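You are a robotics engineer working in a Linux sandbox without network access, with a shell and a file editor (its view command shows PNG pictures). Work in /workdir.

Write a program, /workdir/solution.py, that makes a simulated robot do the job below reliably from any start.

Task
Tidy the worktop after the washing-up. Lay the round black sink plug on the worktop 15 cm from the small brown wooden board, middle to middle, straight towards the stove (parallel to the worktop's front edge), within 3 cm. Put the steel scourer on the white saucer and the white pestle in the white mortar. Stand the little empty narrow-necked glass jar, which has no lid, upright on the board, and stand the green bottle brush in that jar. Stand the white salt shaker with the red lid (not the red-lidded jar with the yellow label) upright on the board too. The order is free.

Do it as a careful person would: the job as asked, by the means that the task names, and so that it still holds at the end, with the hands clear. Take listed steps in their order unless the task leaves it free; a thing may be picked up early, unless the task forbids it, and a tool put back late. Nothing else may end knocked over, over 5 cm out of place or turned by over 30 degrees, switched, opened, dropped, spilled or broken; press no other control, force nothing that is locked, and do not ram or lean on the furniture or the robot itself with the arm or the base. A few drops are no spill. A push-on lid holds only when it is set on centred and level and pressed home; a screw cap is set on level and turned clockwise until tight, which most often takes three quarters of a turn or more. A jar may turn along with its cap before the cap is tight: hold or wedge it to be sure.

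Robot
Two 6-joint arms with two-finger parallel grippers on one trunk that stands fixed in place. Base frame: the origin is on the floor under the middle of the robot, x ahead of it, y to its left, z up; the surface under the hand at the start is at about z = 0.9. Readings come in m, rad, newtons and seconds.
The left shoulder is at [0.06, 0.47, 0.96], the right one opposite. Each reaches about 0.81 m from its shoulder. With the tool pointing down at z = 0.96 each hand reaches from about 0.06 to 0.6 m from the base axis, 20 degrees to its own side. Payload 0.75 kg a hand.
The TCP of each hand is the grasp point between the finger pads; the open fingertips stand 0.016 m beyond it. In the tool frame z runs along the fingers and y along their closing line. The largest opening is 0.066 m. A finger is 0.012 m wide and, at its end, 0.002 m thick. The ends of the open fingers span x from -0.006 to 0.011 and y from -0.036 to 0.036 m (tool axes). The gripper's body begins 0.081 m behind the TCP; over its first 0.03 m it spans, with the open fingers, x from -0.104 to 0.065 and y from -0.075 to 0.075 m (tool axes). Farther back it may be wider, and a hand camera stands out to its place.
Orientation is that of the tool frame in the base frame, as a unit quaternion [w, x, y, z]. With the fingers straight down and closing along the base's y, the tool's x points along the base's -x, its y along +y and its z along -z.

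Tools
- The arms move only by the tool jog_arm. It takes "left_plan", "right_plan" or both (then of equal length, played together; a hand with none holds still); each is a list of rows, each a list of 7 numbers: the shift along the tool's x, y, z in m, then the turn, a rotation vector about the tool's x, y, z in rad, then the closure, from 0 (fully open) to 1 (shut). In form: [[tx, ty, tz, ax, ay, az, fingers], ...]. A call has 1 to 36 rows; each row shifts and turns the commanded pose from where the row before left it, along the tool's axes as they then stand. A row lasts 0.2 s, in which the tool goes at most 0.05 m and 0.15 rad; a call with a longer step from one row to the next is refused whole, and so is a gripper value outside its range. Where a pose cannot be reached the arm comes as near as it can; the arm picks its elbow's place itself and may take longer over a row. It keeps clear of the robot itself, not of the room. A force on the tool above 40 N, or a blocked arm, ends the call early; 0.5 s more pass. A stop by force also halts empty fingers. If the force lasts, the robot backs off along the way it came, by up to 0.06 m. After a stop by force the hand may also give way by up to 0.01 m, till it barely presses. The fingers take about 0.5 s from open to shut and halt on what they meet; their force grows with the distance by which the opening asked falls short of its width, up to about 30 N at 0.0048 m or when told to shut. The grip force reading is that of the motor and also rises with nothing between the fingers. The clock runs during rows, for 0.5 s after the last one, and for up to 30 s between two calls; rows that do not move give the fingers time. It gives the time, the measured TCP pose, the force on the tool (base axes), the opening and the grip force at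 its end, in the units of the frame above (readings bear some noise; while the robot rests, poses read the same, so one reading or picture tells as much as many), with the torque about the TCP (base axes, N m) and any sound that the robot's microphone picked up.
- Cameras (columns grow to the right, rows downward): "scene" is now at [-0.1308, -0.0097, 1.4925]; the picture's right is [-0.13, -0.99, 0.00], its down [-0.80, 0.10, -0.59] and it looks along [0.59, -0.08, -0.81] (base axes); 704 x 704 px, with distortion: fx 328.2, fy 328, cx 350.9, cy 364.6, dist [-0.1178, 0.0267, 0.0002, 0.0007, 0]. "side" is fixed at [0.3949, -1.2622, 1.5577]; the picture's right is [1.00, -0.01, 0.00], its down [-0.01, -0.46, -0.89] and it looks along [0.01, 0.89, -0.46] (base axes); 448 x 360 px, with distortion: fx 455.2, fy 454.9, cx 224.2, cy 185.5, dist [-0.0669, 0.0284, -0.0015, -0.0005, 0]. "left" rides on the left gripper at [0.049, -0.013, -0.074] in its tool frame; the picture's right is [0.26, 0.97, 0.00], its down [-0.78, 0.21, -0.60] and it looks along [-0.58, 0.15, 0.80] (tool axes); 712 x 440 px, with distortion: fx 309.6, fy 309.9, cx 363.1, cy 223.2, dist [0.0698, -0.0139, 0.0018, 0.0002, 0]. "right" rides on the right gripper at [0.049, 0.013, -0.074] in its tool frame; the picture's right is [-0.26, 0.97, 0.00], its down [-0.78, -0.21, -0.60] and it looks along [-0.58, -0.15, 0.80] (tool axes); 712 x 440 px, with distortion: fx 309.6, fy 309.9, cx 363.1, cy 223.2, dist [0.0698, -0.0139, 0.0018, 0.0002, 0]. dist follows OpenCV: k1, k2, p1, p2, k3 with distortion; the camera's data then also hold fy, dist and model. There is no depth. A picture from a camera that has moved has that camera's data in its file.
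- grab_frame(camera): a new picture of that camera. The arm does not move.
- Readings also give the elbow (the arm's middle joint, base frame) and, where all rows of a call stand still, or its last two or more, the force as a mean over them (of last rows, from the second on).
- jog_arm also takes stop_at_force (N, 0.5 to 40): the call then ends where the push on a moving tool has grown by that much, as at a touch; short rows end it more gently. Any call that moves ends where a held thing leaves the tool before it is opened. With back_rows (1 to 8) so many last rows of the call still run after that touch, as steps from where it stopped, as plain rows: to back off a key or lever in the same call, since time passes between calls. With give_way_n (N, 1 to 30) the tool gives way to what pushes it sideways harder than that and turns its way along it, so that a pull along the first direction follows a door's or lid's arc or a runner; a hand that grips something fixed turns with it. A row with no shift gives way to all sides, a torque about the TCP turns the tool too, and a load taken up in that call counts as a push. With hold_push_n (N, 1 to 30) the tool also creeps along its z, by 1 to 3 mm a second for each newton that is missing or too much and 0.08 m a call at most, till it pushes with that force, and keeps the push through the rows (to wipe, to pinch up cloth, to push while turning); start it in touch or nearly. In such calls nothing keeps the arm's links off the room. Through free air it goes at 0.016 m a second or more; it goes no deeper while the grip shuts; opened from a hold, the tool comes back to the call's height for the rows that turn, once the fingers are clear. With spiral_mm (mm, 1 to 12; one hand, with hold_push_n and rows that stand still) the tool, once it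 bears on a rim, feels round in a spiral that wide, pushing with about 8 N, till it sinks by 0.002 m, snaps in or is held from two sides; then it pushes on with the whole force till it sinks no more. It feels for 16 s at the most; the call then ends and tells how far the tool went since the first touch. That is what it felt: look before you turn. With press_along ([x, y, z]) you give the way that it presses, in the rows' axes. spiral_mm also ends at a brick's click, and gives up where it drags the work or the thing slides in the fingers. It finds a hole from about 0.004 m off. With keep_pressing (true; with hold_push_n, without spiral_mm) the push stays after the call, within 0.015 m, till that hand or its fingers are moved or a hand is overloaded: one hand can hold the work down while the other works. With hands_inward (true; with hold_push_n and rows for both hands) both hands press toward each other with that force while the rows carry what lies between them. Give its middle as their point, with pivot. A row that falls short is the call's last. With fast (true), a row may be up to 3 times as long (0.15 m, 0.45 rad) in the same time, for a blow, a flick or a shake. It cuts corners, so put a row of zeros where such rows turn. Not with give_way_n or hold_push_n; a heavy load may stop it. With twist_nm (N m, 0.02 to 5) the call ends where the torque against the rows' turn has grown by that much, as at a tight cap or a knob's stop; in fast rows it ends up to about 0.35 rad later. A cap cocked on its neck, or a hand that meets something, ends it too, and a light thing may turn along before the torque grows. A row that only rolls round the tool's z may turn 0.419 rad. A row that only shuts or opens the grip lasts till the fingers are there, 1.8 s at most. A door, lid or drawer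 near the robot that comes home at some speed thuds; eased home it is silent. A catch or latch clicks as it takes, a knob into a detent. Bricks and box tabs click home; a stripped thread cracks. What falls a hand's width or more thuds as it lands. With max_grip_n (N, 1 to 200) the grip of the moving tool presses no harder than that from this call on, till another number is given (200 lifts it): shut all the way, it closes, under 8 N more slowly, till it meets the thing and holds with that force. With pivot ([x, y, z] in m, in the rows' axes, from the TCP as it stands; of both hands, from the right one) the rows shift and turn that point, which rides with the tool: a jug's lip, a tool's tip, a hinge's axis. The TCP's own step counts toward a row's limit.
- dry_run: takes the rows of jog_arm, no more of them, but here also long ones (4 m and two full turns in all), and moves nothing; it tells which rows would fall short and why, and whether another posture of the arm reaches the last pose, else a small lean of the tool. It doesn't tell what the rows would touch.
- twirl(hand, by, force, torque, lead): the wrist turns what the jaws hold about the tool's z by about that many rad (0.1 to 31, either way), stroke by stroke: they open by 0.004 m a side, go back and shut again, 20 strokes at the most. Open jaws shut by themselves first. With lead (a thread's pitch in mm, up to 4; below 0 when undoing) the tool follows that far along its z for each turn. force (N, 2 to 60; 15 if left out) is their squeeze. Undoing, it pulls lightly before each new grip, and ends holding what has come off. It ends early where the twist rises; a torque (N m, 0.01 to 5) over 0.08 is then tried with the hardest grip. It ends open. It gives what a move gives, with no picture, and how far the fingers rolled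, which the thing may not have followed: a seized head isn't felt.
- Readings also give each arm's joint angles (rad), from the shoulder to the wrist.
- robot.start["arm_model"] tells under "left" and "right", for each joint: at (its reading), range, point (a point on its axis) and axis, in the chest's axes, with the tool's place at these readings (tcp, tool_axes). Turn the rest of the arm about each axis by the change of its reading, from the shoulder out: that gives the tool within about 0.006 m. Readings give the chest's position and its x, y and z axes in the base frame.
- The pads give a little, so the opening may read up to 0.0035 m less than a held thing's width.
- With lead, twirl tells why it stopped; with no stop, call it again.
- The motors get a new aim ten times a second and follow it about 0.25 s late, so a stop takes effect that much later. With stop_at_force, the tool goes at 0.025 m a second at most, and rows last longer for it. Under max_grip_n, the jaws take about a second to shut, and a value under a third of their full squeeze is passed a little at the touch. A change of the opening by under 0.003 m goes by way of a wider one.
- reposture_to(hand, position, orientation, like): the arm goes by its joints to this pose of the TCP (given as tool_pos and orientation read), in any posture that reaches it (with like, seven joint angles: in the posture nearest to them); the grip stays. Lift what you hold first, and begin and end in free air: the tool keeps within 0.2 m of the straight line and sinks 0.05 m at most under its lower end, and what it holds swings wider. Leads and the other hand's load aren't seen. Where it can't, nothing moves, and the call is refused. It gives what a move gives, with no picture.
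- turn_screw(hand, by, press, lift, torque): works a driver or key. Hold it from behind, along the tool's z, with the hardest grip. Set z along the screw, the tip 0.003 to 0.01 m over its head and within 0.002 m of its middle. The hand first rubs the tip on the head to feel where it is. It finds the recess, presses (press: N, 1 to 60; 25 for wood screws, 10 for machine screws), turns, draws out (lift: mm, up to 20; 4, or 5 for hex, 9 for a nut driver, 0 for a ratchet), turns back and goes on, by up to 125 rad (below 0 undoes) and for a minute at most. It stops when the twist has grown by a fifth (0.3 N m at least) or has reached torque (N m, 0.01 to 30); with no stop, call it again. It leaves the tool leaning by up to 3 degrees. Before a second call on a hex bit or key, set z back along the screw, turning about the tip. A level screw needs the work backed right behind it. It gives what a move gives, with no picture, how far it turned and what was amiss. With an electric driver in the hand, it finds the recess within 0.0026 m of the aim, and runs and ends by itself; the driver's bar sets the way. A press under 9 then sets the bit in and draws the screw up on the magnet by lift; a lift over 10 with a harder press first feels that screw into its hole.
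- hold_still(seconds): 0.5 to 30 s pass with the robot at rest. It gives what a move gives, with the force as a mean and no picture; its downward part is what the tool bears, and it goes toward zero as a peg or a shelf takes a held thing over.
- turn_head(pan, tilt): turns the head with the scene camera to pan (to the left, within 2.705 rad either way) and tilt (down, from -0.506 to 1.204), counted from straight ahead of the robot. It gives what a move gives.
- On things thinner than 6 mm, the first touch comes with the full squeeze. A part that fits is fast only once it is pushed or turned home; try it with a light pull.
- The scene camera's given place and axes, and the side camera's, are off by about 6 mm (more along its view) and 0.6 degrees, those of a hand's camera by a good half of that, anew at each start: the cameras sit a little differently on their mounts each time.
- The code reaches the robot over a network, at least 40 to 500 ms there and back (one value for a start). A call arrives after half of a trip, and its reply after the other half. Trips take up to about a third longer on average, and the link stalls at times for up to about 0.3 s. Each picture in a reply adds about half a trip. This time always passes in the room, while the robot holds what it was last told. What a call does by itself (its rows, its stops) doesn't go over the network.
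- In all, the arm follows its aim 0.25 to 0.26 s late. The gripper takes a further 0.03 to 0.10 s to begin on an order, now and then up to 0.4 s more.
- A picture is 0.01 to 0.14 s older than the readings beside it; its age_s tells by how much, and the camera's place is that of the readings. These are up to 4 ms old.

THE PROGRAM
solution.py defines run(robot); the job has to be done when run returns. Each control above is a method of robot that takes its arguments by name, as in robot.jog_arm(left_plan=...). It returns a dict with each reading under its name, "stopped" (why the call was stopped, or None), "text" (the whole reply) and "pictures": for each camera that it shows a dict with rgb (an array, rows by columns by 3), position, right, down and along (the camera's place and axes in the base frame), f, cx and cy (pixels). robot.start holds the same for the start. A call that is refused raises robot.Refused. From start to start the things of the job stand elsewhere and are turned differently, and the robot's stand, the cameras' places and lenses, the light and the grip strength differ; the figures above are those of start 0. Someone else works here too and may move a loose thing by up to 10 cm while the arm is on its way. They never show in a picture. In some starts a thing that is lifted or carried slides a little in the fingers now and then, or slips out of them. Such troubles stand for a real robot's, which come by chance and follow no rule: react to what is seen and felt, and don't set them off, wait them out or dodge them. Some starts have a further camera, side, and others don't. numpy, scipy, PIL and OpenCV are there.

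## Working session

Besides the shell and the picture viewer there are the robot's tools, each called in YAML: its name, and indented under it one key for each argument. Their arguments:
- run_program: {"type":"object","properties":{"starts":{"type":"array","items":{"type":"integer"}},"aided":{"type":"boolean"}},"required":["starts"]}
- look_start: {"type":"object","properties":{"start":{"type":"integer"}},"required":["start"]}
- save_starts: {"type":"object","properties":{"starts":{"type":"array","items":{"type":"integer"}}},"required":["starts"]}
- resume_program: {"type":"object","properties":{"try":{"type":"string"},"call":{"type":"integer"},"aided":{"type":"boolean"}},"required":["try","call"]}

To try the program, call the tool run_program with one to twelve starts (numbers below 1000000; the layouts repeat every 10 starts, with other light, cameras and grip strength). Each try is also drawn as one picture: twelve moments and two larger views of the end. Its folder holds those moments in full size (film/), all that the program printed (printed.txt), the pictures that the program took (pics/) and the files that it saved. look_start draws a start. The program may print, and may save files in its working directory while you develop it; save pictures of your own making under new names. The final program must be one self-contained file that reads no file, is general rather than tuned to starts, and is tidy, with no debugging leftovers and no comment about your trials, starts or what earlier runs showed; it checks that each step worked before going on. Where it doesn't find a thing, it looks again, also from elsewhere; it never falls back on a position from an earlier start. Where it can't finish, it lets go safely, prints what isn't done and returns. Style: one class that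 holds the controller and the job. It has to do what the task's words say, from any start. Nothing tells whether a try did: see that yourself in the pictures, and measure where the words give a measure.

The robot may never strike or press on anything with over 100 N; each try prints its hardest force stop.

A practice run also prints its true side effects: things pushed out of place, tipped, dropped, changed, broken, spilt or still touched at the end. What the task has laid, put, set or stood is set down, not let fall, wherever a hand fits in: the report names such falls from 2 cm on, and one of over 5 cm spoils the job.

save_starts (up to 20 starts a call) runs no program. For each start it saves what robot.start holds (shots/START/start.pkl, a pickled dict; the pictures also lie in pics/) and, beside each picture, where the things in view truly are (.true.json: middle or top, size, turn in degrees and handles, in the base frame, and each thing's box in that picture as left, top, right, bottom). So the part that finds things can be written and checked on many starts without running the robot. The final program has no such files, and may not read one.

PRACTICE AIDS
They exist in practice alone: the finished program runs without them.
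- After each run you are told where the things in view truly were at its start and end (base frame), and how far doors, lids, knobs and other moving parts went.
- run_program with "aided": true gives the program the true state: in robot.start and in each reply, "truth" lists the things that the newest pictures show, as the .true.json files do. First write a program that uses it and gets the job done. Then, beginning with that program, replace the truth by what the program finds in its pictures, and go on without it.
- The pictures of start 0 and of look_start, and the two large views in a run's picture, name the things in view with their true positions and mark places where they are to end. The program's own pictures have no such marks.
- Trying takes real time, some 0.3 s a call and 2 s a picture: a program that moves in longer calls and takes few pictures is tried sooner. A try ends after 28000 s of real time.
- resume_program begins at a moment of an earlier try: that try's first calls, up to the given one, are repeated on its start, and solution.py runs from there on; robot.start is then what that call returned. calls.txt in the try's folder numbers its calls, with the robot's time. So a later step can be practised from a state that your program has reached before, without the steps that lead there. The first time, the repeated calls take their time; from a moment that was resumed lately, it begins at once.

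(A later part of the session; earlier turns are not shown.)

```bash
cd /workdir; cat src/d_plan.py src/e_job.py
```

```text
    # ------------------------------------------------------------------ planning

    def targets(self, name):
        """The places where the foot of a thing may go, the best first, and the height to bring it in at."""
        if name in ("scourer", "pestle", "brush"):
            host = self.things[self.HOSTS[name]]
            floor, rim = self.FLOORS[self.HOSTS[name]], self.PROFILES[self.HOSTS[name]][-1][1]
            return [host.foot + floor * self.UP], rim - floor + 0.03
        board = self.things["board"]
        if name == "plug":
            return [board.foot + self.PLUG_DISTANCE * self.along_edge], 0.03
        places = [(0.043, 0), (0.043, -0.016), (0.043, 0.016)]
        if self.is_home(self.PARTNERS[name]):
            places += [(lengthwise, sideways) for lengthwise in (0.054, -0.054) for sideways in (-0.028, 0, 0.028)]
        frame = np.array([board.long_side * (1 if name == "shaker" else -1), np.cross(self.UP, board.long_side)])
        return list(board.foot + self.BOARD[2] * self.UP + places @ frame), 0.03

    def strain(self, angles, gap):
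        """The cost of a series of poses: little room, a stretched arm, a wrist twisted or near its dead point."""
        least = gap.min(-1)
        cost = ((np.maximum(0.03 - least, 0) / 0.015) ** 2 + 4 * np.maximum(0.9 - angles[..., 2].min(-1), 0)
                + 3 * np.maximum(np.abs(angles[..., 3]).max(-1) - 1.05, 0)
                + 5 * np.maximum(0.22 - np.abs(angles[..., 4]).min(-1), 0))
        return np.where((least < -0.002 - self.leeway()) | (np.ptp(angles[..., 3], axis=-1) > 0.9), np.inf, cost)

    def lifted(self, hand, position, axes):
        """Where a gripped thing is raised to. A stretched arm also draws back, as its force reading runs high."""
        stretch = np.clip(1.1 - self.joints(hand, position, axes)[0][..., 2:3], 0, 0.3)
        return position + self.LIFT * self.UP - 0.06 * stretch * self.unit((position - hand.shoulder) * (1, 1, 0))

    def grasps(self, hand, name):
        """The ways in which this hand can take the thing, the best first."""
        thing, grip = self.things[name], self.GRIPS[name]
        least, best, most = grip.tilts
        point, depth = thing.foot + grip.height * thing.axis, grip.depth
        if thing.axis[2] > 0.7:
            tilt, swing = map(np.ravel, np.meshgrid(np.arange(least, most + 0.01, 0.1), self.SWINGS))
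            axes = self.axes(self.bearing(hand, point) + swing, tilt)
        else:
            tilt, swing = map(np.ravel, np.meshgrid(np.arange(max(least, 1.0), 2.5, 0.1), (-0.2, -0.1, 0, 0.1, 0.2)))
            axes = self.turn(thing.axis, swing) @ self.axes(np.arctan2(*thing.axis[1::-1]), tilt - np.pi / 2)
            depth, swing = max(0.0175 - (point[2] - self.WORKTOP), 0), 4 * swing
        position = point - depth * axes[..., 2]
        way = position[:, None] - np.linspace(0, self.STANDOFF, 5)[:, None] * axes[:, None, :, 2]
        way = np.concatenate([way, self.lifted(hand, position, axes)[:, None]], 1)
        way_axes = np.broadcast_to(axes[:, None], way.shape + (3,))
        cost = self.strain(*self.assess(hand, way, way_axes, grip.opening, skip=[name]))
        cost += np.abs(tilt - best) + np.abs(swing) + self.whim(len(cost), self.failures[name])
        return [Record(cost=cost[i], tilt=tilt[i], position=position[i], axes=axes[i],
                       load=Record(name=name, foot=axes[i].T @ (thing.foot - position[i]), axis=axes[i].T @ thing.axis))
                for i in np.argsort(cost) if np.isfinite(cost[i])]

    def placing(self, hand, start, load, feet, height, lying=False):
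        """The best way for this hand, coming from a pose, to stand or lay its load at one of the places, or None."""
        name, grip = load.name, self.GRIPS[load.name]
        if not len(feet):
            return None
        which, swing = map(np.ravel, np.meshgrid(range(len(feet)), self.SWINGS))
        foot = np.array(feet)[which]
        axes = self.axes(self.bearing(hand, foot) + swing, np.arctan2(-load.axis[0], -load.axis[2]) - lying * np.pi / 2,
                         np.arcsin(load.axis[1]) * (load.axis[0] < -0.5))
        if lying:
            foot += grip.width / 2 * self.UP - self.height_of(name) / 2 * axes @ load.axis
        position = foot - axes @ load.foot
        down = position[:, None] + np.linspace(0, height, 4)[:, None] * self.UP
        away = position[:, None] - np.linspace(0, self.RETREAT, 4)[:, None] * axes[:, None, :, 2]
        way_axes = np.broadcast_to(axes[:, None], down.shape + (3,))
        host = [self.HOSTS[name]] if name == "scourer" else []
        first = self.assess(hand, down, way_axes, grip.width, skip=[name, *host])
        second = self.assess(hand, away, way_axes, self.release_opening(name), skip=[name, *host])
        cost = self.strain(*(np.concatenate(pair, 1) for pair in zip(first, second)))
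        cost += np.abs(swing) + 0.1 * (which > 0) + 2 * (which > 2) + self.whim(len(cost), self.failures[name])
        cost += 0.8 * (first[0][:, -1, 4] * self.joints(hand, *start)[0][4] < 0)
        balls = self.load_balls(load)
        room = self.gap_to_things(position[:, None] + balls[:, :3] @ np.swapaxes(axes, 1, 2), balls[:, 3],
                                  [name, "board", self.HOSTS.get(name)])
        cost[room < 0.006] = np.inf
        i = cost.argmin()
        if np.isfinite(cost[i]):
            return Record(cost=cost[i], foot=foot[i], axis=axes[i] @ load.axis if lying else self.UP, axes=axes[i],
                          height=height, final=False)
        return None

    def release_opening(self, name):
        return min(self.GRIPS[name].width + 0.04, self.FULL_OPENING)

    def carry_plan(self, name, feet, height, lying=False):
        """The best way for one hand to take the thing to one of the places, or None."""
        best = None
        for hand in self.hands.values():
            tried = set()
            for grasp in self.grasps(hand, name):
                if grasp.tilt in tried or (best and grasp.cost > best.cost):
                    continue
                tried.add(grasp.tilt)
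                place = self.placing(hand, (grasp.position, grasp.axes), grasp.load, feet, height, lying)
                if place and (best is None or grasp.cost + place.cost < best.cost):
                    best = Record(cost=grasp.cost + place.cost, name=name, hand=hand, grasp=grasp, place=place)
        return best

    def cost_after(self, plan, name):
        """What it would cost to bring a thing home once the plan has been carried out."""
        was = self.things[plan.name]
        self.things[plan.name] = plan.place
        onward = self.carry_plan(name, *self.targets(name))
        self.things[plan.name] = was
        return onward.cost if onward else np.inf

    def free_spots(self, name):
        """Free places on the worktop between the two arms, the roomiest first."""
        spots = np.array([(self.front + x, y, self.WORKTOP) for x in np.arange(0.08, 0.29, 0.04)
                          for y in np.arange(-0.16, 0.161, 0.04)])
        room = self.gap_to_things(spots[:, None] + 0.005 * self.UP, self.GRIPS[name].width / 2, [name])
        spots, room = spots[room > 0.025], room[room > 0.025]
        return spots[np.argsort(np.abs(spots[:, 1]) - 3 * np.minimum(room, 0.07))[:10]]

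    def relays(self, name, lying):
        """Plans that put a thing down on a free spot, from where it can be brought home."""
        plans = [self.carry_plan(name, [spot], 0.03, lying) for spot in self.free_spots(name)]
        plans = [plan for plan in plans if plan and np.linalg.norm(plan.place.foot - self.things[name].foot) > 0.04]
        for plan in plans:
            plan.rank = plan.cost + self.cost_after(plan, name) + 3
        return [plan for plan in plans if np.isfinite(plan.rank)]

    def plan_for(self, name):
        """How to bring a thing home, or else to where it can be taken in a better way."""
        feet, height = self.targets(name)
        choices = [[foot] for foot in feet[:3]] + [feet] * (len(feet) > 3)
        plans = [plan for plan in (self.carry_plan(name, choice, height) for choice in choices) if plan]
        partner = self.PARTNERS.get(name)
        for plan in plans:
            plan.place.final = True
            plan.rank = plan.cost + 0.1 * (plan is not plans[0])
            if partner in self.things and not self.is_home(partner):
                plan.rank += min(self.cost_after(plan, partner), 20)
        if name != "brush" and min((plan.cost for plan in plans), default=np.inf) > 5:
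            plans += self.relays(name, lying=False)
        if not plans and self.things[name].axis[2] < 0.7:
            plans = self.relays(name, lying=True)
        return min(plans, key=lambda plan: plan.rank, default=None)

    def next_plan(self, names):
        """The first of the things that can be moved with room to spare, or else the easiest."""
        plans = []
        for name in names:
            plan = self.plan_for(name)
            if plan and plan.cost < 2.5:
                return plan
            plans += [plan] if plan else []
        return min(plans, key=lambda plan: plan.cost, default=None)

    def is_home(self, name):
        thing = self.things.get(name)
        host = self.things.get(self.HOSTS.get(name, "board"))
        if thing is None or host is None:
            return False
        offset = thing.foot - host.foot
        if name == "plug":
            return np.linalg.norm((offset - self.PLUG_DISTANCE * self.along_edge)[:2]) < 0.02
        if name == "brush":
            return np.linalg.norm(offset[:2]) < 0.03 and thing.axis[2] > 0.7
        if name in self.HOSTS:
            return np.linalg.norm(offset[:2]) < {"scourer": 0.035, "pestle": 0.05}[name]
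        reach = np.abs([offset @ host.long_side, offset @ np.cross(self.UP, host.long_side)])
        return thing.axis[2] > 0.95 and (reach < self.BOARD[:2] / 2 - 0.016).all()

    # ------------------------------------------------------------------ looking round

    def watch(self, hand, point, distance, best=0.5, skip=()):
        """Brings the hand's camera to where it sees the point beyond the fingertips."""
        tilt, swing = map(np.ravel, np.meshgrid(np.arange(0.2, 1.1, 0.1), np.arange(-0.6, 0.61, 0.2)))
        axes = self.axes(self.bearing(hand, point) + swing, tilt)
        sight = axes @ (distance * np.array([-0.33, 0, 0.944]))
        position = point - sight - axes @ (0.049, 0, -0.074)
        cost = self.strain(*self.assess(hand, position[:, None], axes[:, None], self.FULL_OPENING))
        in_the_way = self.gap_to_things(point - np.linspace(0.2, 1, 9)[:, None] * sight[:, None], 0.035, skip)
        cost += np.abs(tilt - best) + np.abs(swing) + 30 * np.maximum(-in_the_way, 0)
        cost += self.whim(len(cost), self.failures[self.busy_with])
        if not np.isfinite(cost.min()):
            raise self.Setback(f"the {hand.side} hand has no view of the place")
        if hand.closure:
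            self.set_fingers(hand, self.FULL_OPENING)
        self.travel(hand, position[cost.argmin()], axes[cost.argmin()])

    @contextmanager
    def keeping_high(self):
        """Makes the hands stay above things that may not have been found so far."""
        self.headroom = 0.13
        try:
            yield
        finally:
            self.headroom = 0.0

    def scene_view(self):
        for hand in self.hands.values():
            if not hand.load:
                self.park(hand)
        return self.look("scene")

    def calibrate(self, hand):
        """Measures the hand's camera and wrist; gives how far from its known place the hand sees the board."""
        ratings = [self.fingertip_rating(hand, self.look(hand.side))]
        self.watch(hand, self.things["board"].foot + self.BOARD[2] * self.UP, 0.36)
        picture = self.grab(hand.side)
        self.measure_mount(hand, ratings + [self.fingertip_rating(hand, self.make_view(picture, hand))])
        offset = self.measure_wrist(hand, self.make_view(picture, hand))
        self.park(hand)
        return offset

    def prepare(self):
        """Makes the three cameras agree on the board."""
        self.call("turn_head", pan=0.05 + 0.15 * (0, 1, -1)[self.failures["view"] % 3], tilt=0.8)
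        view = self.scene_view()
        self.find_front_edge(view)
        self.things.clear()
        self.take_stock([view])
        if "board" not in self.things:
            raise self.Setback("the board is not to be seen")
        board = self.things["board"]
        with self.keeping_high():
            offsets = [self.calibrate(hand) for hand in self.hands.values()]
        if np.linalg.norm(self.refit([self.look("scene")], "board", board, 0.02).foot - board.foot) > 0.006:
            raise self.Setback("the board has been moved")
        offset = np.mean(offsets, axis=0) * (1, 1, 0)
        self.scene_offset += offset
        self.front += offset[0]
        for thing in self.things.values():
            thing.foot = thing.foot + offset
        self.prepared = True

    def look_out(self, hand, point):
        """A list with the hand's view of the place from above, if it can get one."""
        views = []
        with self.keeping_high():
            try:
                self.watch(hand, point, 0.38)
                views.append(self.look(hand.side))
            except self.Setback as setback:
                print(f"Setback: {setback}.")
        self.park(hand)
        return views

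    def survey(self):
        """Finds the things with the scene camera; the hands' cameras help at first and when any is missing."""
        self.scene = self.scene_view()
        views = [self.scene]
        self.take_stock(views)
        if any(hand.load for hand in self.hands.values()):
            return
        if self.missing():
            self.background = None
        middle = self.things["board"].foot[1] + 0.1 if "board" in self.things else 0.0
        for spots in ((("left", 0.34, middle), ("right", 0.27, middle)),
                      (("left", 0.2, middle + 0.22), ("right", 0.15, middle - 0.3)),
                      (("left", 0.4, middle + 0.15), ("right", 0.38, middle - 0.12))):
            if self.background:
                break
            for side, depth, y in spots:
                views += self.look_out(self.hands[side], np.array([self.front + depth, y, self.WORKTOP + 0.05]))
            for name in self.FAINT:
                if name not in self.backdrops:
                    self.things.pop(name, None)
            self.take_stock(views)
            if not self.missing():
                self.background = self.without(views[0], self.ORDER + self.BASES)

    def missing(self):
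        return [name for name in self.ORDER + self.BASES if name not in self.things]

    # ------------------------------------------------------------------ taking and setting down

    def holds(self, hand):
        return self.width(hand) > 0.45 * self.GRIPS[hand.load.name].width

    def held(self, hand):
        position, axes = self.pose(hand)
        return Record(foot=position + axes @ hand.load.foot, axis=axes @ hand.load.axis)

    def take_as_load(self, hand, name, thing):
        position, axes = self.pose(hand)
        hand.load = Record(name=name, foot=axes.T @ (thing.foot - position), axis=axes.T @ thing.axis)

    def is_felt_for(self, name):
        """Whether the fingertips feel for the worktop beside the thing, as its height is hard to see."""
        return name in ("scourer", "brush")

    def doubt(self, name):
        """Has the next survey look for the thing anew, and think less of its present place."""
        self.doubts.append((name, self.things[name].foot))
        self.things[name].score = np.inf

    def examine(self, hand, name, reach):
        """Measures the place of a thing with the hand's camera. The first look also sets the hand right.

        A weak match, or one out of reach, may be another thing or a part of one that has been moved;
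        it is believed only when a new survey has found nothing better.
        """
        known, first = self.things[name], reach > 0.02
        trust, felt = self.trust(name, known), self.is_felt_for(name)
        found = self.refit([self.look(hand.side)], name, known, 0.03 if trust == 1 else reach,
                           depth=0.0 if felt else 0.007, turning=0.05 * (known.axis[2] < 0.7))
        close = np.linalg.norm(found.foot - known.foot) < reach
        least = max(0.75 * self.SOUGHT[name][0], first * trust * self.GRIPS[name].sure)
        if found.score < least or (trust == 1 and not close):
            self.doubt(name)
            raise self.Setback(f"the {name} is not where it was")
        if first and close and not felt:
            offset = np.clip(hand.offset + 0.8 * (found.foot - known.foot), -0.016, 0.016)
            found.foot = found.foot - (offset - hand.offset)
            hand.offset = offset
        self.things[name] = found

    def pick(self, hand, name, grasp):
        grip, axes = self.GRIPS[name], grasp.axes
        self.set_fingers(hand, grip.opening)
        self.travel(hand, grasp.position - self.STANDOFF * axes[:, 2], axes)
        hand.way_out = Record(position=self.pose(hand)[0], opening=grip.opening)
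        stages = {"plug": (0.05, 0.008, 0.0), "scourer": (0.05, 0.012, 0.012), "brush": (0.05, 0.012, 0.012)}
        for reach, distance in zip((0.026, 0.014, 0.013), stages.get(name, (0.05, 0.0, 0.0))):
            self.examine(hand, name, reach)
            position = self.things[name].foot - axes @ grasp.load.foot - distance * axes[:, 2]
            if np.linalg.norm(self.pose(hand)[0] - position) > 0.0025:
                self.go(hand, position, axes, tolerance=0.0015 + 0.03 * distance)
        if self.is_felt_for(name):
            self.touch_down(hand, axes[:, 2], 0.0, 0.03)
        self.disturbed.add(name)
        self.set_fingers(hand, grip.width + 0.004, rows=3)
        self.set_fingers(hand, 0)
        if not 0.45 * grip.width < self.width(hand) < grip.width + 0.011:
            raise self.Setback(f"the fingers missed the {name}")
        self.backdrops[name] = self.without(self.scene, [name], 0.012)
        self.take_as_load(hand, name, self.things.pop(name))
        if self.is_felt_for(name):
            hand.load.foot = grasp.load.foot
        self.go(hand, self.lifted(hand, self.pose(hand)[0], axes), axes, speed=0.008, tolerance=0.006, tries=2)
        hand.way_out = None

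    def check_place(self, hand):
        """Makes sure that the thing which the load goes on, in or beside has not been moved."""
        name = self.HOSTS.get(hand.load.name, "board")
        view, known = self.look("scene"), self.things[name]
        there = self.recheck(view, name)
        if there and there.score > 0.75 * known.score:
            found = there
        else:
            found = self.find_anew([view], name)
            if found.score < max(self.SOUGHT[name][0], 1.3 * there.score if there else 0.0):
                return
        if 0.012 < np.linalg.norm(found.foot - known.foot) < 0.15:
            self.things[name] = found
            raise self.Setback(f"the {name} has been moved")

    def sight_brush(self, hand, helper, reach):
        """Measures where the held brush is beside the jar's mouth, with two cameras."""
        jar, scene, close = self.things["jar"], self.look("scene"), self.look(helper.side)
        scene.free[:] = 1
        seen = self.refit([close], "jar", jar, 0.022, turning=0.04)
        if seen.score < 0.7 * self.SOUGHT["jar"][0]:
            raise self.Setback("the jar is not where it was")
        close.position += jar.foot - seen.foot + self.height_of("jar") * (jar.axis - seen.axis)
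        brush = self.refit([scene, close], "brush", self.held(hand), reach, 0.4 * reach, 0.12)
        if brush.score < 0.7 * self.SOUGHT["brush"][0]:
            raise self.Setback("the brush is not to be seen over the jar")
        self.take_as_load(hand, "brush", brush)

    def thread_brush(self, hand):
        """Leads the brush's handle through the jar's neck while the other hand watches."""
        helper = next(other for other in self.hands.values() if other is not hand)
        mouth = self.things["jar"].foot + self.height_of("jar") * self.UP
        self.watch(helper, mouth, 0.22, best=0.8, skip=["jar"])
        reach = 0.04
        for height in (0.022, 0.008):
            for attempt in range(7):
                self.sight_brush(hand, helper, reach)
                reach = 0.015
                brush, axes = self.held(hand), self.pose(hand)[1]
                miss = mouth + height * self.UP - brush.foot
                if np.linalg.norm(miss[:2]) < 0.0025 and abs(miss[2]) < 0.006 and brush.axis[2] > 0.997:
                    break
                if attempt == 6:
                    raise self.Setback("the brush does not come to rest over the jar")
                if brush.axis[2] <= 0.997:
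                    axes = self.turn(np.cross(brush.axis, self.UP), 1.0) @ axes
                self.go(hand, mouth + height * self.UP - axes @ hand.load.foot, axes, speed=0.006)
        self.shift(hand, miss * (1, 1, 0))
        if self.touch_down(hand, -self.UP, 0.0, 0.02 - miss[2]):
            raise self.Setback("the brush has met the jar's rim")
        for depth in (0.035, 0.06):
            self.go(hand, mouth - depth * (axes @ hand.load.axis) - axes @ hand.load.foot, axes, speed=0.005,
                    tolerance=0.003, tries=2)

    def put(self, hand, place):
        name = hand.load.name
        position = place.foot - place.axes @ hand.load.foot
        self.travel(hand, position + place.height * self.UP, place.axes)
        self.go(hand, position + place.height * self.UP, place.axes, tolerance=0.003, tries=2)
        if not self.holds(hand):
            raise self.Setback(f"the {name} has slipped out of the fingers")
        if place.final:
            self.check_place(hand)
        hand.way_out = Record(position=self.pose(hand)[0], opening=self.release_opening(name))
        if name == "brush" and place.final:
            self.thread_brush(hand)
        else:
            self.go(hand, position + 0.018 * self.UP, place.axes, speed=0.008, tries=1)
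        self.touch_down(hand, -self.UP, self.held(hand).foot[2] - place.foot[2] - 0.011, 0.05)
        self.things[name] = Record(foot=place.foot, axis=place.axis, score=0.0)
        self.let_go(hand)

    def let_go(self, hand):
        """Opens the fingers slowly and draws them back."""
        name, hand.load = hand.load.name, None
        self.set_fingers(hand, self.GRIPS[name].width + 0.003, rows=3)
        self.set_fingers(hand, self.release_opening(name), rows=3)
        hand.way_out = None
        self.shift(hand, -self.RETREAT * self.pose(hand)[1][:, 2])

    # ------------------------------------------------------------------ the job

    def advance(self):
        """Moves one thing on; gives False when there is nothing more that can be done."""
        for hand in self.hands.values():
            if hand.load:
                self.busy_with = hand.load.name
                self.put(hand, self.place_for_load(hand))
                return True
        names = [name for name in self.ORDER if self.failures[name] < self.MOST_FAILURES and not self.is_home(name)
                 and name in self.things and self.HOSTS.get(name, "board") in self.things]
        plan = self.next_plan([name for name in names if name != "brush"])
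        if plan is None and "brush" in names and self.is_home("jar"):
            plan = self.plan_for("brush")
        if plan is None:
            for name in names:
                self.doubt(name)
            self.failures.update(names * 2)
            self.background = None
            return bool(names)
        self.busy_with = plan.name
        self.pick(plan.hand, plan.name, plan.grasp)
        self.put(plan.hand, plan.place)
        return True

    def place_for_load(self, hand):
        """Where a held thing goes: home if that can be done, or else on a free spot."""
        name, pose = hand.load.name, self.pose(hand)
        if self.HOSTS.get(name, "board") in self.things and self.failures[name] < self.MOST_FAILURES:
            place = self.placing(hand, pose, hand.load, *self.targets(name))
            if place:
                place.final = True
                return place
        spots = self.free_spots(name)
        place = self.placing(hand, pose, hand.load, spots, 0.03, lying=name == "brush")
        if place is None and name in self.TALL:
            place = self.placing(hand, pose, hand.load, spots, 0.03, lying=True)
        if place is None:
            raise self.Setback(f"there is no place for the {name}")
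        return place

    def recover(self):
        """Takes the hands out of close quarters after a setback."""
        for hand in self.hands.values():
            if hand.load and not self.holds(hand):
                hand.load = None
            way_out, hand.way_out = hand.way_out, None
            if way_out:
                if not hand.load:
                    self.set_fingers(hand, way_out.opening, rows=3)
                self.go(hand, way_out.position, self.pose(hand)[1], tries=1)

    def leave(self):
        """Sets down whatever is still held, right where it is if need be, and takes the hands clear."""
        for hand in self.hands.values():
            if hand.load:
                self.failures[hand.load.name] = self.MOST_FAILURES
                with suppress(self.Setback):
                    self.put(hand, self.place_for_load(hand))
            if hand.load:
                with suppress(self.Setback):
                    self.touch_down(hand, -self.UP, 0.0, 0.3)
                with suppress(self.Setback):
                    self.let_go(hand)
            with suppress(self.Setback):
                self.park(hand)

    def work(self):
        """Looks round and moves one thing at a time until all is tidy or nothing helps."""
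        for _ in range(self.MOST_ROUNDS):
            try:
                self.busy_with = "view"
                if not self.prepared:
                    self.prepare()
                self.survey()
                if not self.advance():
                    break
            except self.Setback as setback:
                print(f"Setback: {setback}.")
                self.failures[self.busy_with] += 1
                with suppress(self.Setback):
                    self.recover()
        self.leave()
        undone = [name for name in self.ORDER if not self.is_home(name)]
        print("Not done: " + ", ".join(undone) + "." if undone else "The worktop is tidy.")


def run(robot):
    Tidier(robot).work()
```

```bash
cd /workdir; cat src/c_vision.py src/c_xcalib.py
```

```text
    # ------------------------------------------------------------------ pictures

    @staticmethod
    def project(view, points):
        """Pixel columns and rows of points; those behind or far beside the camera land outside."""
        local = (points - view.position.astype(points.dtype)) @ view.axes.T.astype(points.dtype)
        depth = np.maximum(local[..., 2], 1e-4)
        x, y = local[..., 0] / depth, local[..., 1] / depth
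        k1, k2, p1, p2, _ = view.dist
        square = np.minimum(x * x + y * y, 2.5)
        scale = 1 + square * (k1 + k2 * square) + 2 * p1 * y.clip(-2, 2) + 2 * p2 * x.clip(-2, 2)
        return view.fx * (x * scale + p2 * square) + view.cx, view.fy * (y * scale + p1 * square) + view.cy

    def rays(self, view, pixels):
        matrix = np.array([[view.fx, 0, view.cx], [0, view.fy, view.cy], [0, 0, 1]])
        flat = cv2.undistortPoints(np.asarray(pixels, float).reshape(-1, 1, 2), matrix, np.array(view.dist))[:, 0]
        return self.unit(np.c_[flat, np.ones(len(flat))] @ view.axes)

    def on_plane(self, view, pixels, height):
        rays = self.rays(view, pixels)
        return view.position + rays * ((height - view.position[2]) / np.minimum(rays[:, 2], -1e-3))[:, None]

    @staticmethod
    def sample(image, columns, rows):
        return cv2.remap(image, columns.astype(np.float32), rows.astype(np.float32), cv2.INTER_LINEAR)

    def cover(self, view, points):
        """Blanks the part of the picture that the hull of the points takes up."""
        points = points[self.unit(points - view.position) @ view.axes[2] > 0.3]
        if len(points):
            pixels = np.stack(self.project(view, points), -1)
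            cv2.fillConvexPoly(view.free, cv2.convexHull(np.round(pixels).astype(np.int32)), 0)

    def cover_arm(self, view, hand):
        """Blanks what an arm hides in the picture."""
        position, axes = self.pose(hand)
        _, wrist, elbow = self.joints(hand, position, axes)
        balls = self.hand_balls(self.width(hand))
        if hand.load and hand.load.name != "brush":
            balls = np.vstack([balls, self.load_balls(hand.load)])
        centres = np.vstack([position + balls[:, :3] @ axes.T, np.linspace(wrist, elbow, 12),
                             np.linspace(elbow, hand.shoulder, 12)])
        radii = np.r_[balls[:, 3] + 0.008, np.full(24, 0.04)]
        depths = (centres - view.position) @ view.axes[2]
        ahead = depths > 0.5 * np.linalg.norm(centres - view.position, axis=1)
        for column, row, radius in zip(*self.project(view, centres[ahead]), view.fx * radii[ahead] / depths[ahead]):
            cv2.circle(view.free, (int(column), int(row)), int(radius + 1), 0, -1)

    def grab(self, camera):
        return self.call("grab_frame", camera=camera)["pictures"][camera]

    def look(self, camera):
        return self.make_view(self.grab(camera), self.hands.get(camera))

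    def make_view(self, picture, hand=None):
        """A picture with its camera's corrected pose, what the robot hides in it, its edges and colours."""
        axes = Rotation.from_matrix([picture["right"], picture["down"], picture["along"]]).as_matrix()
        view = Record(position=np.array(picture["position"], float), axes=axes, fx=picture["f"],
                      fy=picture.get("fy", picture["f"]), cx=picture["cx"], cy=picture["cy"],
                      dist=[float(k) for k in picture.get("dist", [0] * 5)], rgb=picture["rgb"], background=None)
        view.free = np.ones(view.rgb.shape[:2], np.float32)
        if hand:
            view.position, view.axes = self.in_tool(view, hand)
            for side in (-1, 1):
                corners = (self.FINGER_CORNERS + (0, self.width(hand) / 2, 0)) * (1, side, 1)
                self.cover(view, np.linspace(corners[:, None], corners[None], 8).reshape(-1, 3))
            view.free = cv2.erode(view.free, np.ones((7, 7)))
            position, axes = self.pose(hand)
            view.position, view.axes = position + axes @ view.position, view.axes @ axes.T
        else:
            view.position += self.scene_offset
        for other in self.hands.values():
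            if other is not hand:
                self.cover_arm(view, other)
        view.free[:3] = view.free[-3:] = view.free[:, :3] = view.free[:, -3:] = 0
        self.add_colours(view)
        self.add_edges(view)
        return view

    def in_tool(self, view, hand):
        """A hand camera's place and axes in its tool's frame."""
        position, axes = self.read_pose(hand)
        return axes.T @ (view.position - position) + hand.mount, view.axes @ axes

    def add_colours(self, view):
        """Maps from 0 to 1 of the colours that matter, judged against the white of the worktop."""
        smooth = cv2.GaussianBlur(view.rgb.astype(np.float32), (0, 0), 0.8) + 6
        rows, columns = np.nonzero(view.free[::8, ::8])
        spots = self.on_plane(view, np.c_[columns, rows] * 8, self.WORKTOP)
        on_top = (np.abs(spots[:, 0] - 0.48) < 0.2) & (np.abs(spots[:, 1]) < 0.42)
        colours = smooth[::8, ::8][rows, columns][on_top if on_top.sum() > 60 else slice(None)]
        low, high = np.percentile(colours.min(1), (45, 85))
        view.white = np.median(colours[(colours.min(1) >= low) & (colours.min(1) <= high)], axis=0)
        red, green, blue = np.moveaxis(np.log(smooth / view.white), -1, 0)
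        light = (red + green + blue) / 3
        spread = np.maximum(np.maximum(red, green), blue) - np.minimum(np.minimum(red, green), blue)

        def ramp(value, start, end):
            return np.clip((value - start) / (end - start), 0, 1)

        white = ramp(spread, 0.3, 0.16) * ramp(light, -1.25, -0.8)
        tint = cv2.GaussianBlur(white * np.clip(green - (red + blue) / 2, -0.04, 0.04), (0, 0), 1)
        grey = np.log(view.rgb.mean(2, dtype=np.float32) + 15)
        busy = cv2.GaussianBlur(np.abs(grey - cv2.medianBlur(grey, 5)), (0, 0), 2)
        view.maps = {
            "white": white,
            "dark": ramp(light, -0.7, -1.2) * ramp(spread, 0.8, 0.5),
            "red": ramp(red - green, 0.25, 0.6) * ramp(blue - green, -0.3, -0.1),
            "yellow": ramp(green - blue, 0.2, 0.45) * ramp(red - green, 0.35, 0.2),
            "brown": ramp(red - green, 0.08, 0.2) * ramp(red - blue, 0.1, 0.25),
            "green": ramp(green - red, 0.15, 0.4) * ramp(blue - green, 0.1, -0.02),
            "glass": np.clip(tint / 0.025, -1, 1),
            "speckled": ramp(busy, 0.015, 0.05) * ramp(spread, 0.45, 0.3)}

    @staticmethod
    def add_edges(view):
        """Edge directions (as doubled angles, the longer the clearer) at three sharpnesses."""
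        image = cv2.GaussianBlur(np.log(view.rgb.astype(np.float32) + 20), (0, 0), 0.7)
        light = image.mean(2, keepdims=True)
        image = light + 0.8 * cv2.GaussianBlur(image - light, (0, 0), 0.8)
        dx, dy = cv2.Scharr(image, -1, 1, 0), cv2.Scharr(image, -1, 0, 1)
        energy = (dx * dx + dy * dy).sum(2)
        direction = np.dstack([(dy * dy - dx * dx).sum(2), -2 * (dx * dy).sum(2)])
        bright = (view.free > 0) & (view.maps["white"] > 0.9)
        noise = 4 * np.percentile(energy[bright if bright.sum() > 500 else view.free > 0], 40) + 0.05
        soft = sum((cv2.GaussianBlur(slope, (0, 0), 2.2) ** 2).sum(2) for slope in (dx, dy))
        crisp = np.clip((np.sqrt(energy / (soft + 1e-6)) - 1.05) / 0.5, 0, 1)
        weight = (energy + noise) ** -0.5
        energy, direction, noise = energy * weight, direction * (weight * crisp)[..., None], noise ** 0.5
        view.edges = [cv2.GaussianBlur(direction, (0, 0), sharp)
                      / (cv2.GaussianBlur(energy, (0, 0), wide) + floor * noise)[..., None].astype(np.float32)
                      for sharp, wide, floor in ((0.4, 1.3, 0.6), (1.3, 2.2, 0.5), (3.5, 4.5, 0.4))]

    # ------------------------------------------------------------------ matching shapes

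    def own_axes(self, view, foot, axis):
        """For round things: the directions towards and across the camera, its distance and height."""
        offset = view.position.astype(np.float32) - foot
        height = (offset * axis).sum(-1, keepdims=True)
        towards = offset - height * axis
        distance = np.linalg.norm(towards, axis=-1, keepdims=True) + 1e-6
        return np.stack([towards / distance, np.cross(axis, towards / distance), axis], 1), distance, height

    def round_outline(self, name, distance, height):
        """Points, steps along the outline and weights for a round thing, in its own axes."""
        profile = np.array(self.PROFILES[name], np.float32)
        steps = np.diff(profile, axis=0)
        lengths = np.linalg.norm(steps, axis=1)
        normals = np.vstack([(0, -1), steps[:, ::-1] * (1, -1) / lengths[:, None], (0, 1)]).astype(np.float32)
        spacing = (2 * lengths.sum() + 8 * profile[:, 0].max()) / 70
        parts = []
        for start, step, length, (out, up) in zip(profile, steps, lengths, normals[1:]):
            number = int(np.ceil(length / spacing))
            if out > 0.2:
                radius, level = (start + step * ((np.arange(number, dtype=np.float32) + 0.5) / number)[:, None]).T
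                cos = (radius - up * (height - level) / out) / distance
                for side in (-1, 1):
                    sin = side * np.sqrt(np.maximum(1 - cos ** 2, 0))
                    parts.append((radius * cos, radius * sin, level, step[0] * cos / number,
                                  step[0] * sin / number, step[1] / number, np.abs(cos) < 1))
        rings = [(*point, below, above) for point, below, above in zip(profile, normals, normals[1:])
                 if below[0] * above[1] - below[1] * above[0] > 0.15]
        rings += [(*point, None, None) for point in self.INNER_RINGS.get(name, [])]
        for radius, level, below, above in rings:
            number = max(int(2 * np.pi * radius / spacing), 6)
            angle = (np.arange(number, dtype=np.float32) + 0.5) * (2 * np.pi / number)
            cos, sin, arc = np.cos(angle), np.sin(angle), radius * 2 * np.pi / number
            if below is None:
                weight = 0.5 * (height > level) + 0 * cos
            else:
                first, second = (n[0] * (distance * cos - radius) + n[1] * (height - level) > 0 for n in (below, above))
                weight = (first ^ second) + (first & second) * self.CREASES.get(name, 0.0) * (below @ above < 0.5)
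            parts.append((radius * cos, radius * sin, level, -arc * sin, arc * cos, 0, weight))
        table = np.concatenate([np.stack(np.broadcast_arrays(*part), -1, dtype=np.float32) for part in parts], 1)
        return table[..., :3], table[..., 3:6], table[..., 6]

    def board_outline(self, camera):
        """Points, steps along the outline and weights for the board with its rounded edges, in its own axes."""
        corners = np.array([(-1, -1, 0), (1, -1, 0), (1, 1, 0), (-1, 1, 0)]) * (self.BOARD / 2 - 0.001)
        sides = np.roll(corners, -1, 0) - corners
        points = (corners[:, None] + sides[:, None] * np.linspace(0.08, 0.92, 12)[:, None]).reshape(-1, 3)
        steps = np.repeat(sides / 12, 12, axis=0)
        facing = ((camera[:, None] - points) * np.cross(steps, self.UP)).sum(-1) > 0
        points = np.vstack([points + level * self.UP for level in (0.001, self.BOARD[2] - 0.001)])
        return np.float32(points), np.float32(np.vstack([steps, steps])), np.hstack([facing, 1 - 0.4 * facing])

    def edge_match(self, view, points, steps, weight, level):
        """How well picture edges follow outlines (one to a row), and the share of them that is in view."""
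        columns, rows = self.project(view, points)
        ahead = self.project(view, points + 0.1 * steps)
        du, dv = ahead[0] - columns, ahead[1] - rows
        length = np.hypot(du, dv) + 1e-6
        edges = self.sample(view.edges[level], columns, rows)
        match = (edges[..., 0] * (du * du - dv * dv) + edges[..., 1] * 2 * du * dv) / length ** 2
        weight = weight * np.minimum(length, 2 * np.median(length[0]) + 0.1)
        seen = weight * self.sample(view.free, columns, rows)
        total = weight.sum(1) + 1e-9
        return (match.clip(-0.3, 1.3) * seen).sum(1) / (seen.sum(1) + 0.12 * total), seen.sum(1) / total

    def blob_match(self, view, points, weight):
        """How well outlines (one to a row) enclose a speckled patch."""
        middle = points.mean(1, keepdims=True)
        total = 0.0
        for scale, share in ((0.5, 1), (0.75, 1), (0.95, 1), (1.15, -1), (1.35, -1), (1.6, -1)):
            pixels = self.project(view, middle + scale * (points - middle))
            seen = self.sample(view.free, *pixels)
            speckled = self.sample(view.maps["speckled"], *pixels) * seen + 0.3 * (1 - seen)
            total += share * (speckled * weight).sum(1) / (3 * weight.sum(1) + 1)
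        return total

    def colour_match(self, view, name, foot, frames):
        """How well the colours on and round a thing agree with it, from 0 to 1."""
        agreement = 1.0
        for colour, least, spread, inside, outside in self.COLOURS[name]:
            values = []
            for spots in (inside, outside):
                radius, height = np.array(spots, np.float32).reshape(-1, 2).T
                ring = np.outer(np.cos(spread), radius), np.outer(np.sin(spread), radius)
                local = np.stack(np.broadcast_arrays(*ring, height), -1)
                if spots is outside and name in self.TALL:
                    local = np.stack([(0 * radius, side * radius, height) for side in (-1, 1)]).swapaxes(1, 2)
                if not len(spots):
                    values.append(0.0)
                    continue
                points = foot[:, None] + np.float32(local.reshape(-1, 3)) @ frames
                pixels = self.project(view, points)
                seen = self.sample(view.free, *pixels) * (points[..., 0] > self.front + 0.006)
                unseen = 0.5 if spots is inside else 0.0
                coloured = (self.sample(view.maps[colour], *pixels) * seen).sum(1)
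                values.append((coloured + 0.3 * unseen) / (seen.sum(1) + 0.3))
            agreement = agreement * (least + (1 - least) * np.clip(values[0] - values[1], 0, 1))
        return agreement

    def match(self, view, name, foot, axis, level):
        """Scores for a thing at many places. The board's axis is its long side."""
        foot, axis = np.float32(foot), np.float32(axis)
        if name == "board":
            frames = np.float32(np.stack([axis, np.cross(self.UP, axis), 0 * axis + self.UP], 1))
        else:
            frames, distance, height = self.own_axes(view, foot, axis)
        score = self.colour_match(view, name, foot, frames)
        worth = score >= min(0.12, score.max())
        foot, frames = foot[worth], frames[worth]
        if name == "board":
            points, steps, weight = self.board_outline(np.einsum("nij,nj->ni", frames, view.position - foot))
        else:
            points, steps, weight = self.round_outline(name, distance[worth], height[worth])
        points = foot[:, None] + points @ frames
        fit, seen = self.edge_match(view, points, steps @ frames, weight, level)
        if name == "scourer":
            fit = self.blob_match(view, points, weight)
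        score[worth] *= fit * np.minimum(seen / 0.25, 1)
        return np.where(worth, score, 0)

    def climb(self, score, row, spread, levels, count=160):
        """Improves a row of numbers by random trials that gather round the best; gives it with its score."""
        elite = max(count // 12, 6)
        weights = np.log(elite + 0.5) - np.log(np.arange(1, elite + 1))
        weights /= weights.sum()
        best, shape = row, np.diag(spread)
        for level in levels:
            draws = self.random.normal(size=(count, len(row)))
            trials = np.vstack([row + draws @ shape, row, best])
            values = score(trials, level)
            order = np.argsort(-values[:count])[:elite]
            best, row = trials[values.argmax()], weights @ trials[order]
            scatter = (weights * draws[order].T) @ draws[order]
            shape = np.linalg.cholesky(0.75 * scatter + 0.16 * np.eye(len(row))).T @ shape
        return best, float(values.max())

    @staticmethod
    def peaks(values, rows, apart, count):
        """The indices of the highest values whose rows lie apart from each other."""
        order, chosen = np.argsort(-values)[:1500], []
        while len(order) and len(chosen) < count:
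            chosen.append(order[0])
            order = order[np.linalg.norm(rows[order] - rows[order[0]], axis=1) > apart]
        return chosen

    # ------------------------------------------------------------------ calibration

    def fingertip_rating(self, hand, view):
        """A function that rates shifts of the hand's camera by the dark fingertips' outline in the view."""
        position, axes = self.pose(hand)
        light = cv2.GaussianBlur(np.log(view.rgb.mean(2, dtype=np.float32) + 20), (0, 0), 0.8)
        edges = self.FINGERTIP_EDGES + (0, self.width(hand) / 2, 0)
        edges = np.vstack([edges, edges[:, ::-1] * (1, -1, 1)])
        points = np.linspace(edges[:, 0], edges[:, 1], 12)[1:-1].reshape(-1, 3)
        steps = np.tile(edges[:, 1] - edges[:, 0], (10, 1))

        def rating(shifts, level):
            pixels, ahead = (np.array(self.project(view, position + (spots - shifts[:, None]) @ axes.T))
                             for spots in (points, points + 0.01 * steps))
            outward = (ahead - pixels)[::-1] / np.linalg.norm(ahead - pixels, axis=0) * (1.2, 3, 8)[level]
            outward[1] *= -1
            return np.tanh(self.sample(light, *(pixels + outward)) - self.sample(light, *(pixels - outward))).mean(1)

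        return rating

    def measure_mount(self, hand, ratings):
        """Finds how far the hand's camera sits from where it should."""
        fits = [self.climb(lambda shifts, level: sum(rating(shifts, level) for rating in ratings), np.zeros(3),
                           (0.004, 0.004, 0.004), (2, 2, 2, 1, 1, 1, 1, 0, 0, 0), 200) for _ in range(3)]
        hand.mount = hand.mount + max(fits, key=lambda fit: fit[1])[0]

    def measure_wrist(self, hand, view):
        """Finds the errors of the wrist's joints by the board; gives how far from its place the hand sees it."""
        board = self.things["board"]
        position, axes = self.pose(hand)
        frame = np.array([board.long_side, np.cross(self.UP, board.long_side), self.UP])
        points, steps, weight = self.board_outline((view.position - board.foot)[None] @ frame.T)
        spread = np.array([0.012, 0.012, 0.004, 0.04, 0.04, 0.04])

        def rating(rows, level):
            back = self.twist(hand, position, axes, rows[:, 3:])
            outline = position + (board.foot + points @ frame + rows[:, None, :3] - position) @ back
            return (self.edge_match(view, np.float32(outline), np.float32(steps @ frame @ back), weight, level)[0]
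                    - 0.012 * ((rows / spread) ** 2).sum(1))

        fits = [self.climb(rating, np.zeros(6), 0.8 * spread, (2,) * 5 + (1,) * 5 + (0,) * 5, 400) for _ in range(4)]
        row, score = max(fits, key=lambda fit: fit[1])
        if score < 0.55:
            raise self.Setback(f"the {hand.side} hand does not see the board where it was")
        hand.wrist_errors = hand.wrist_errors + row[3:]
        return row[:3]
```

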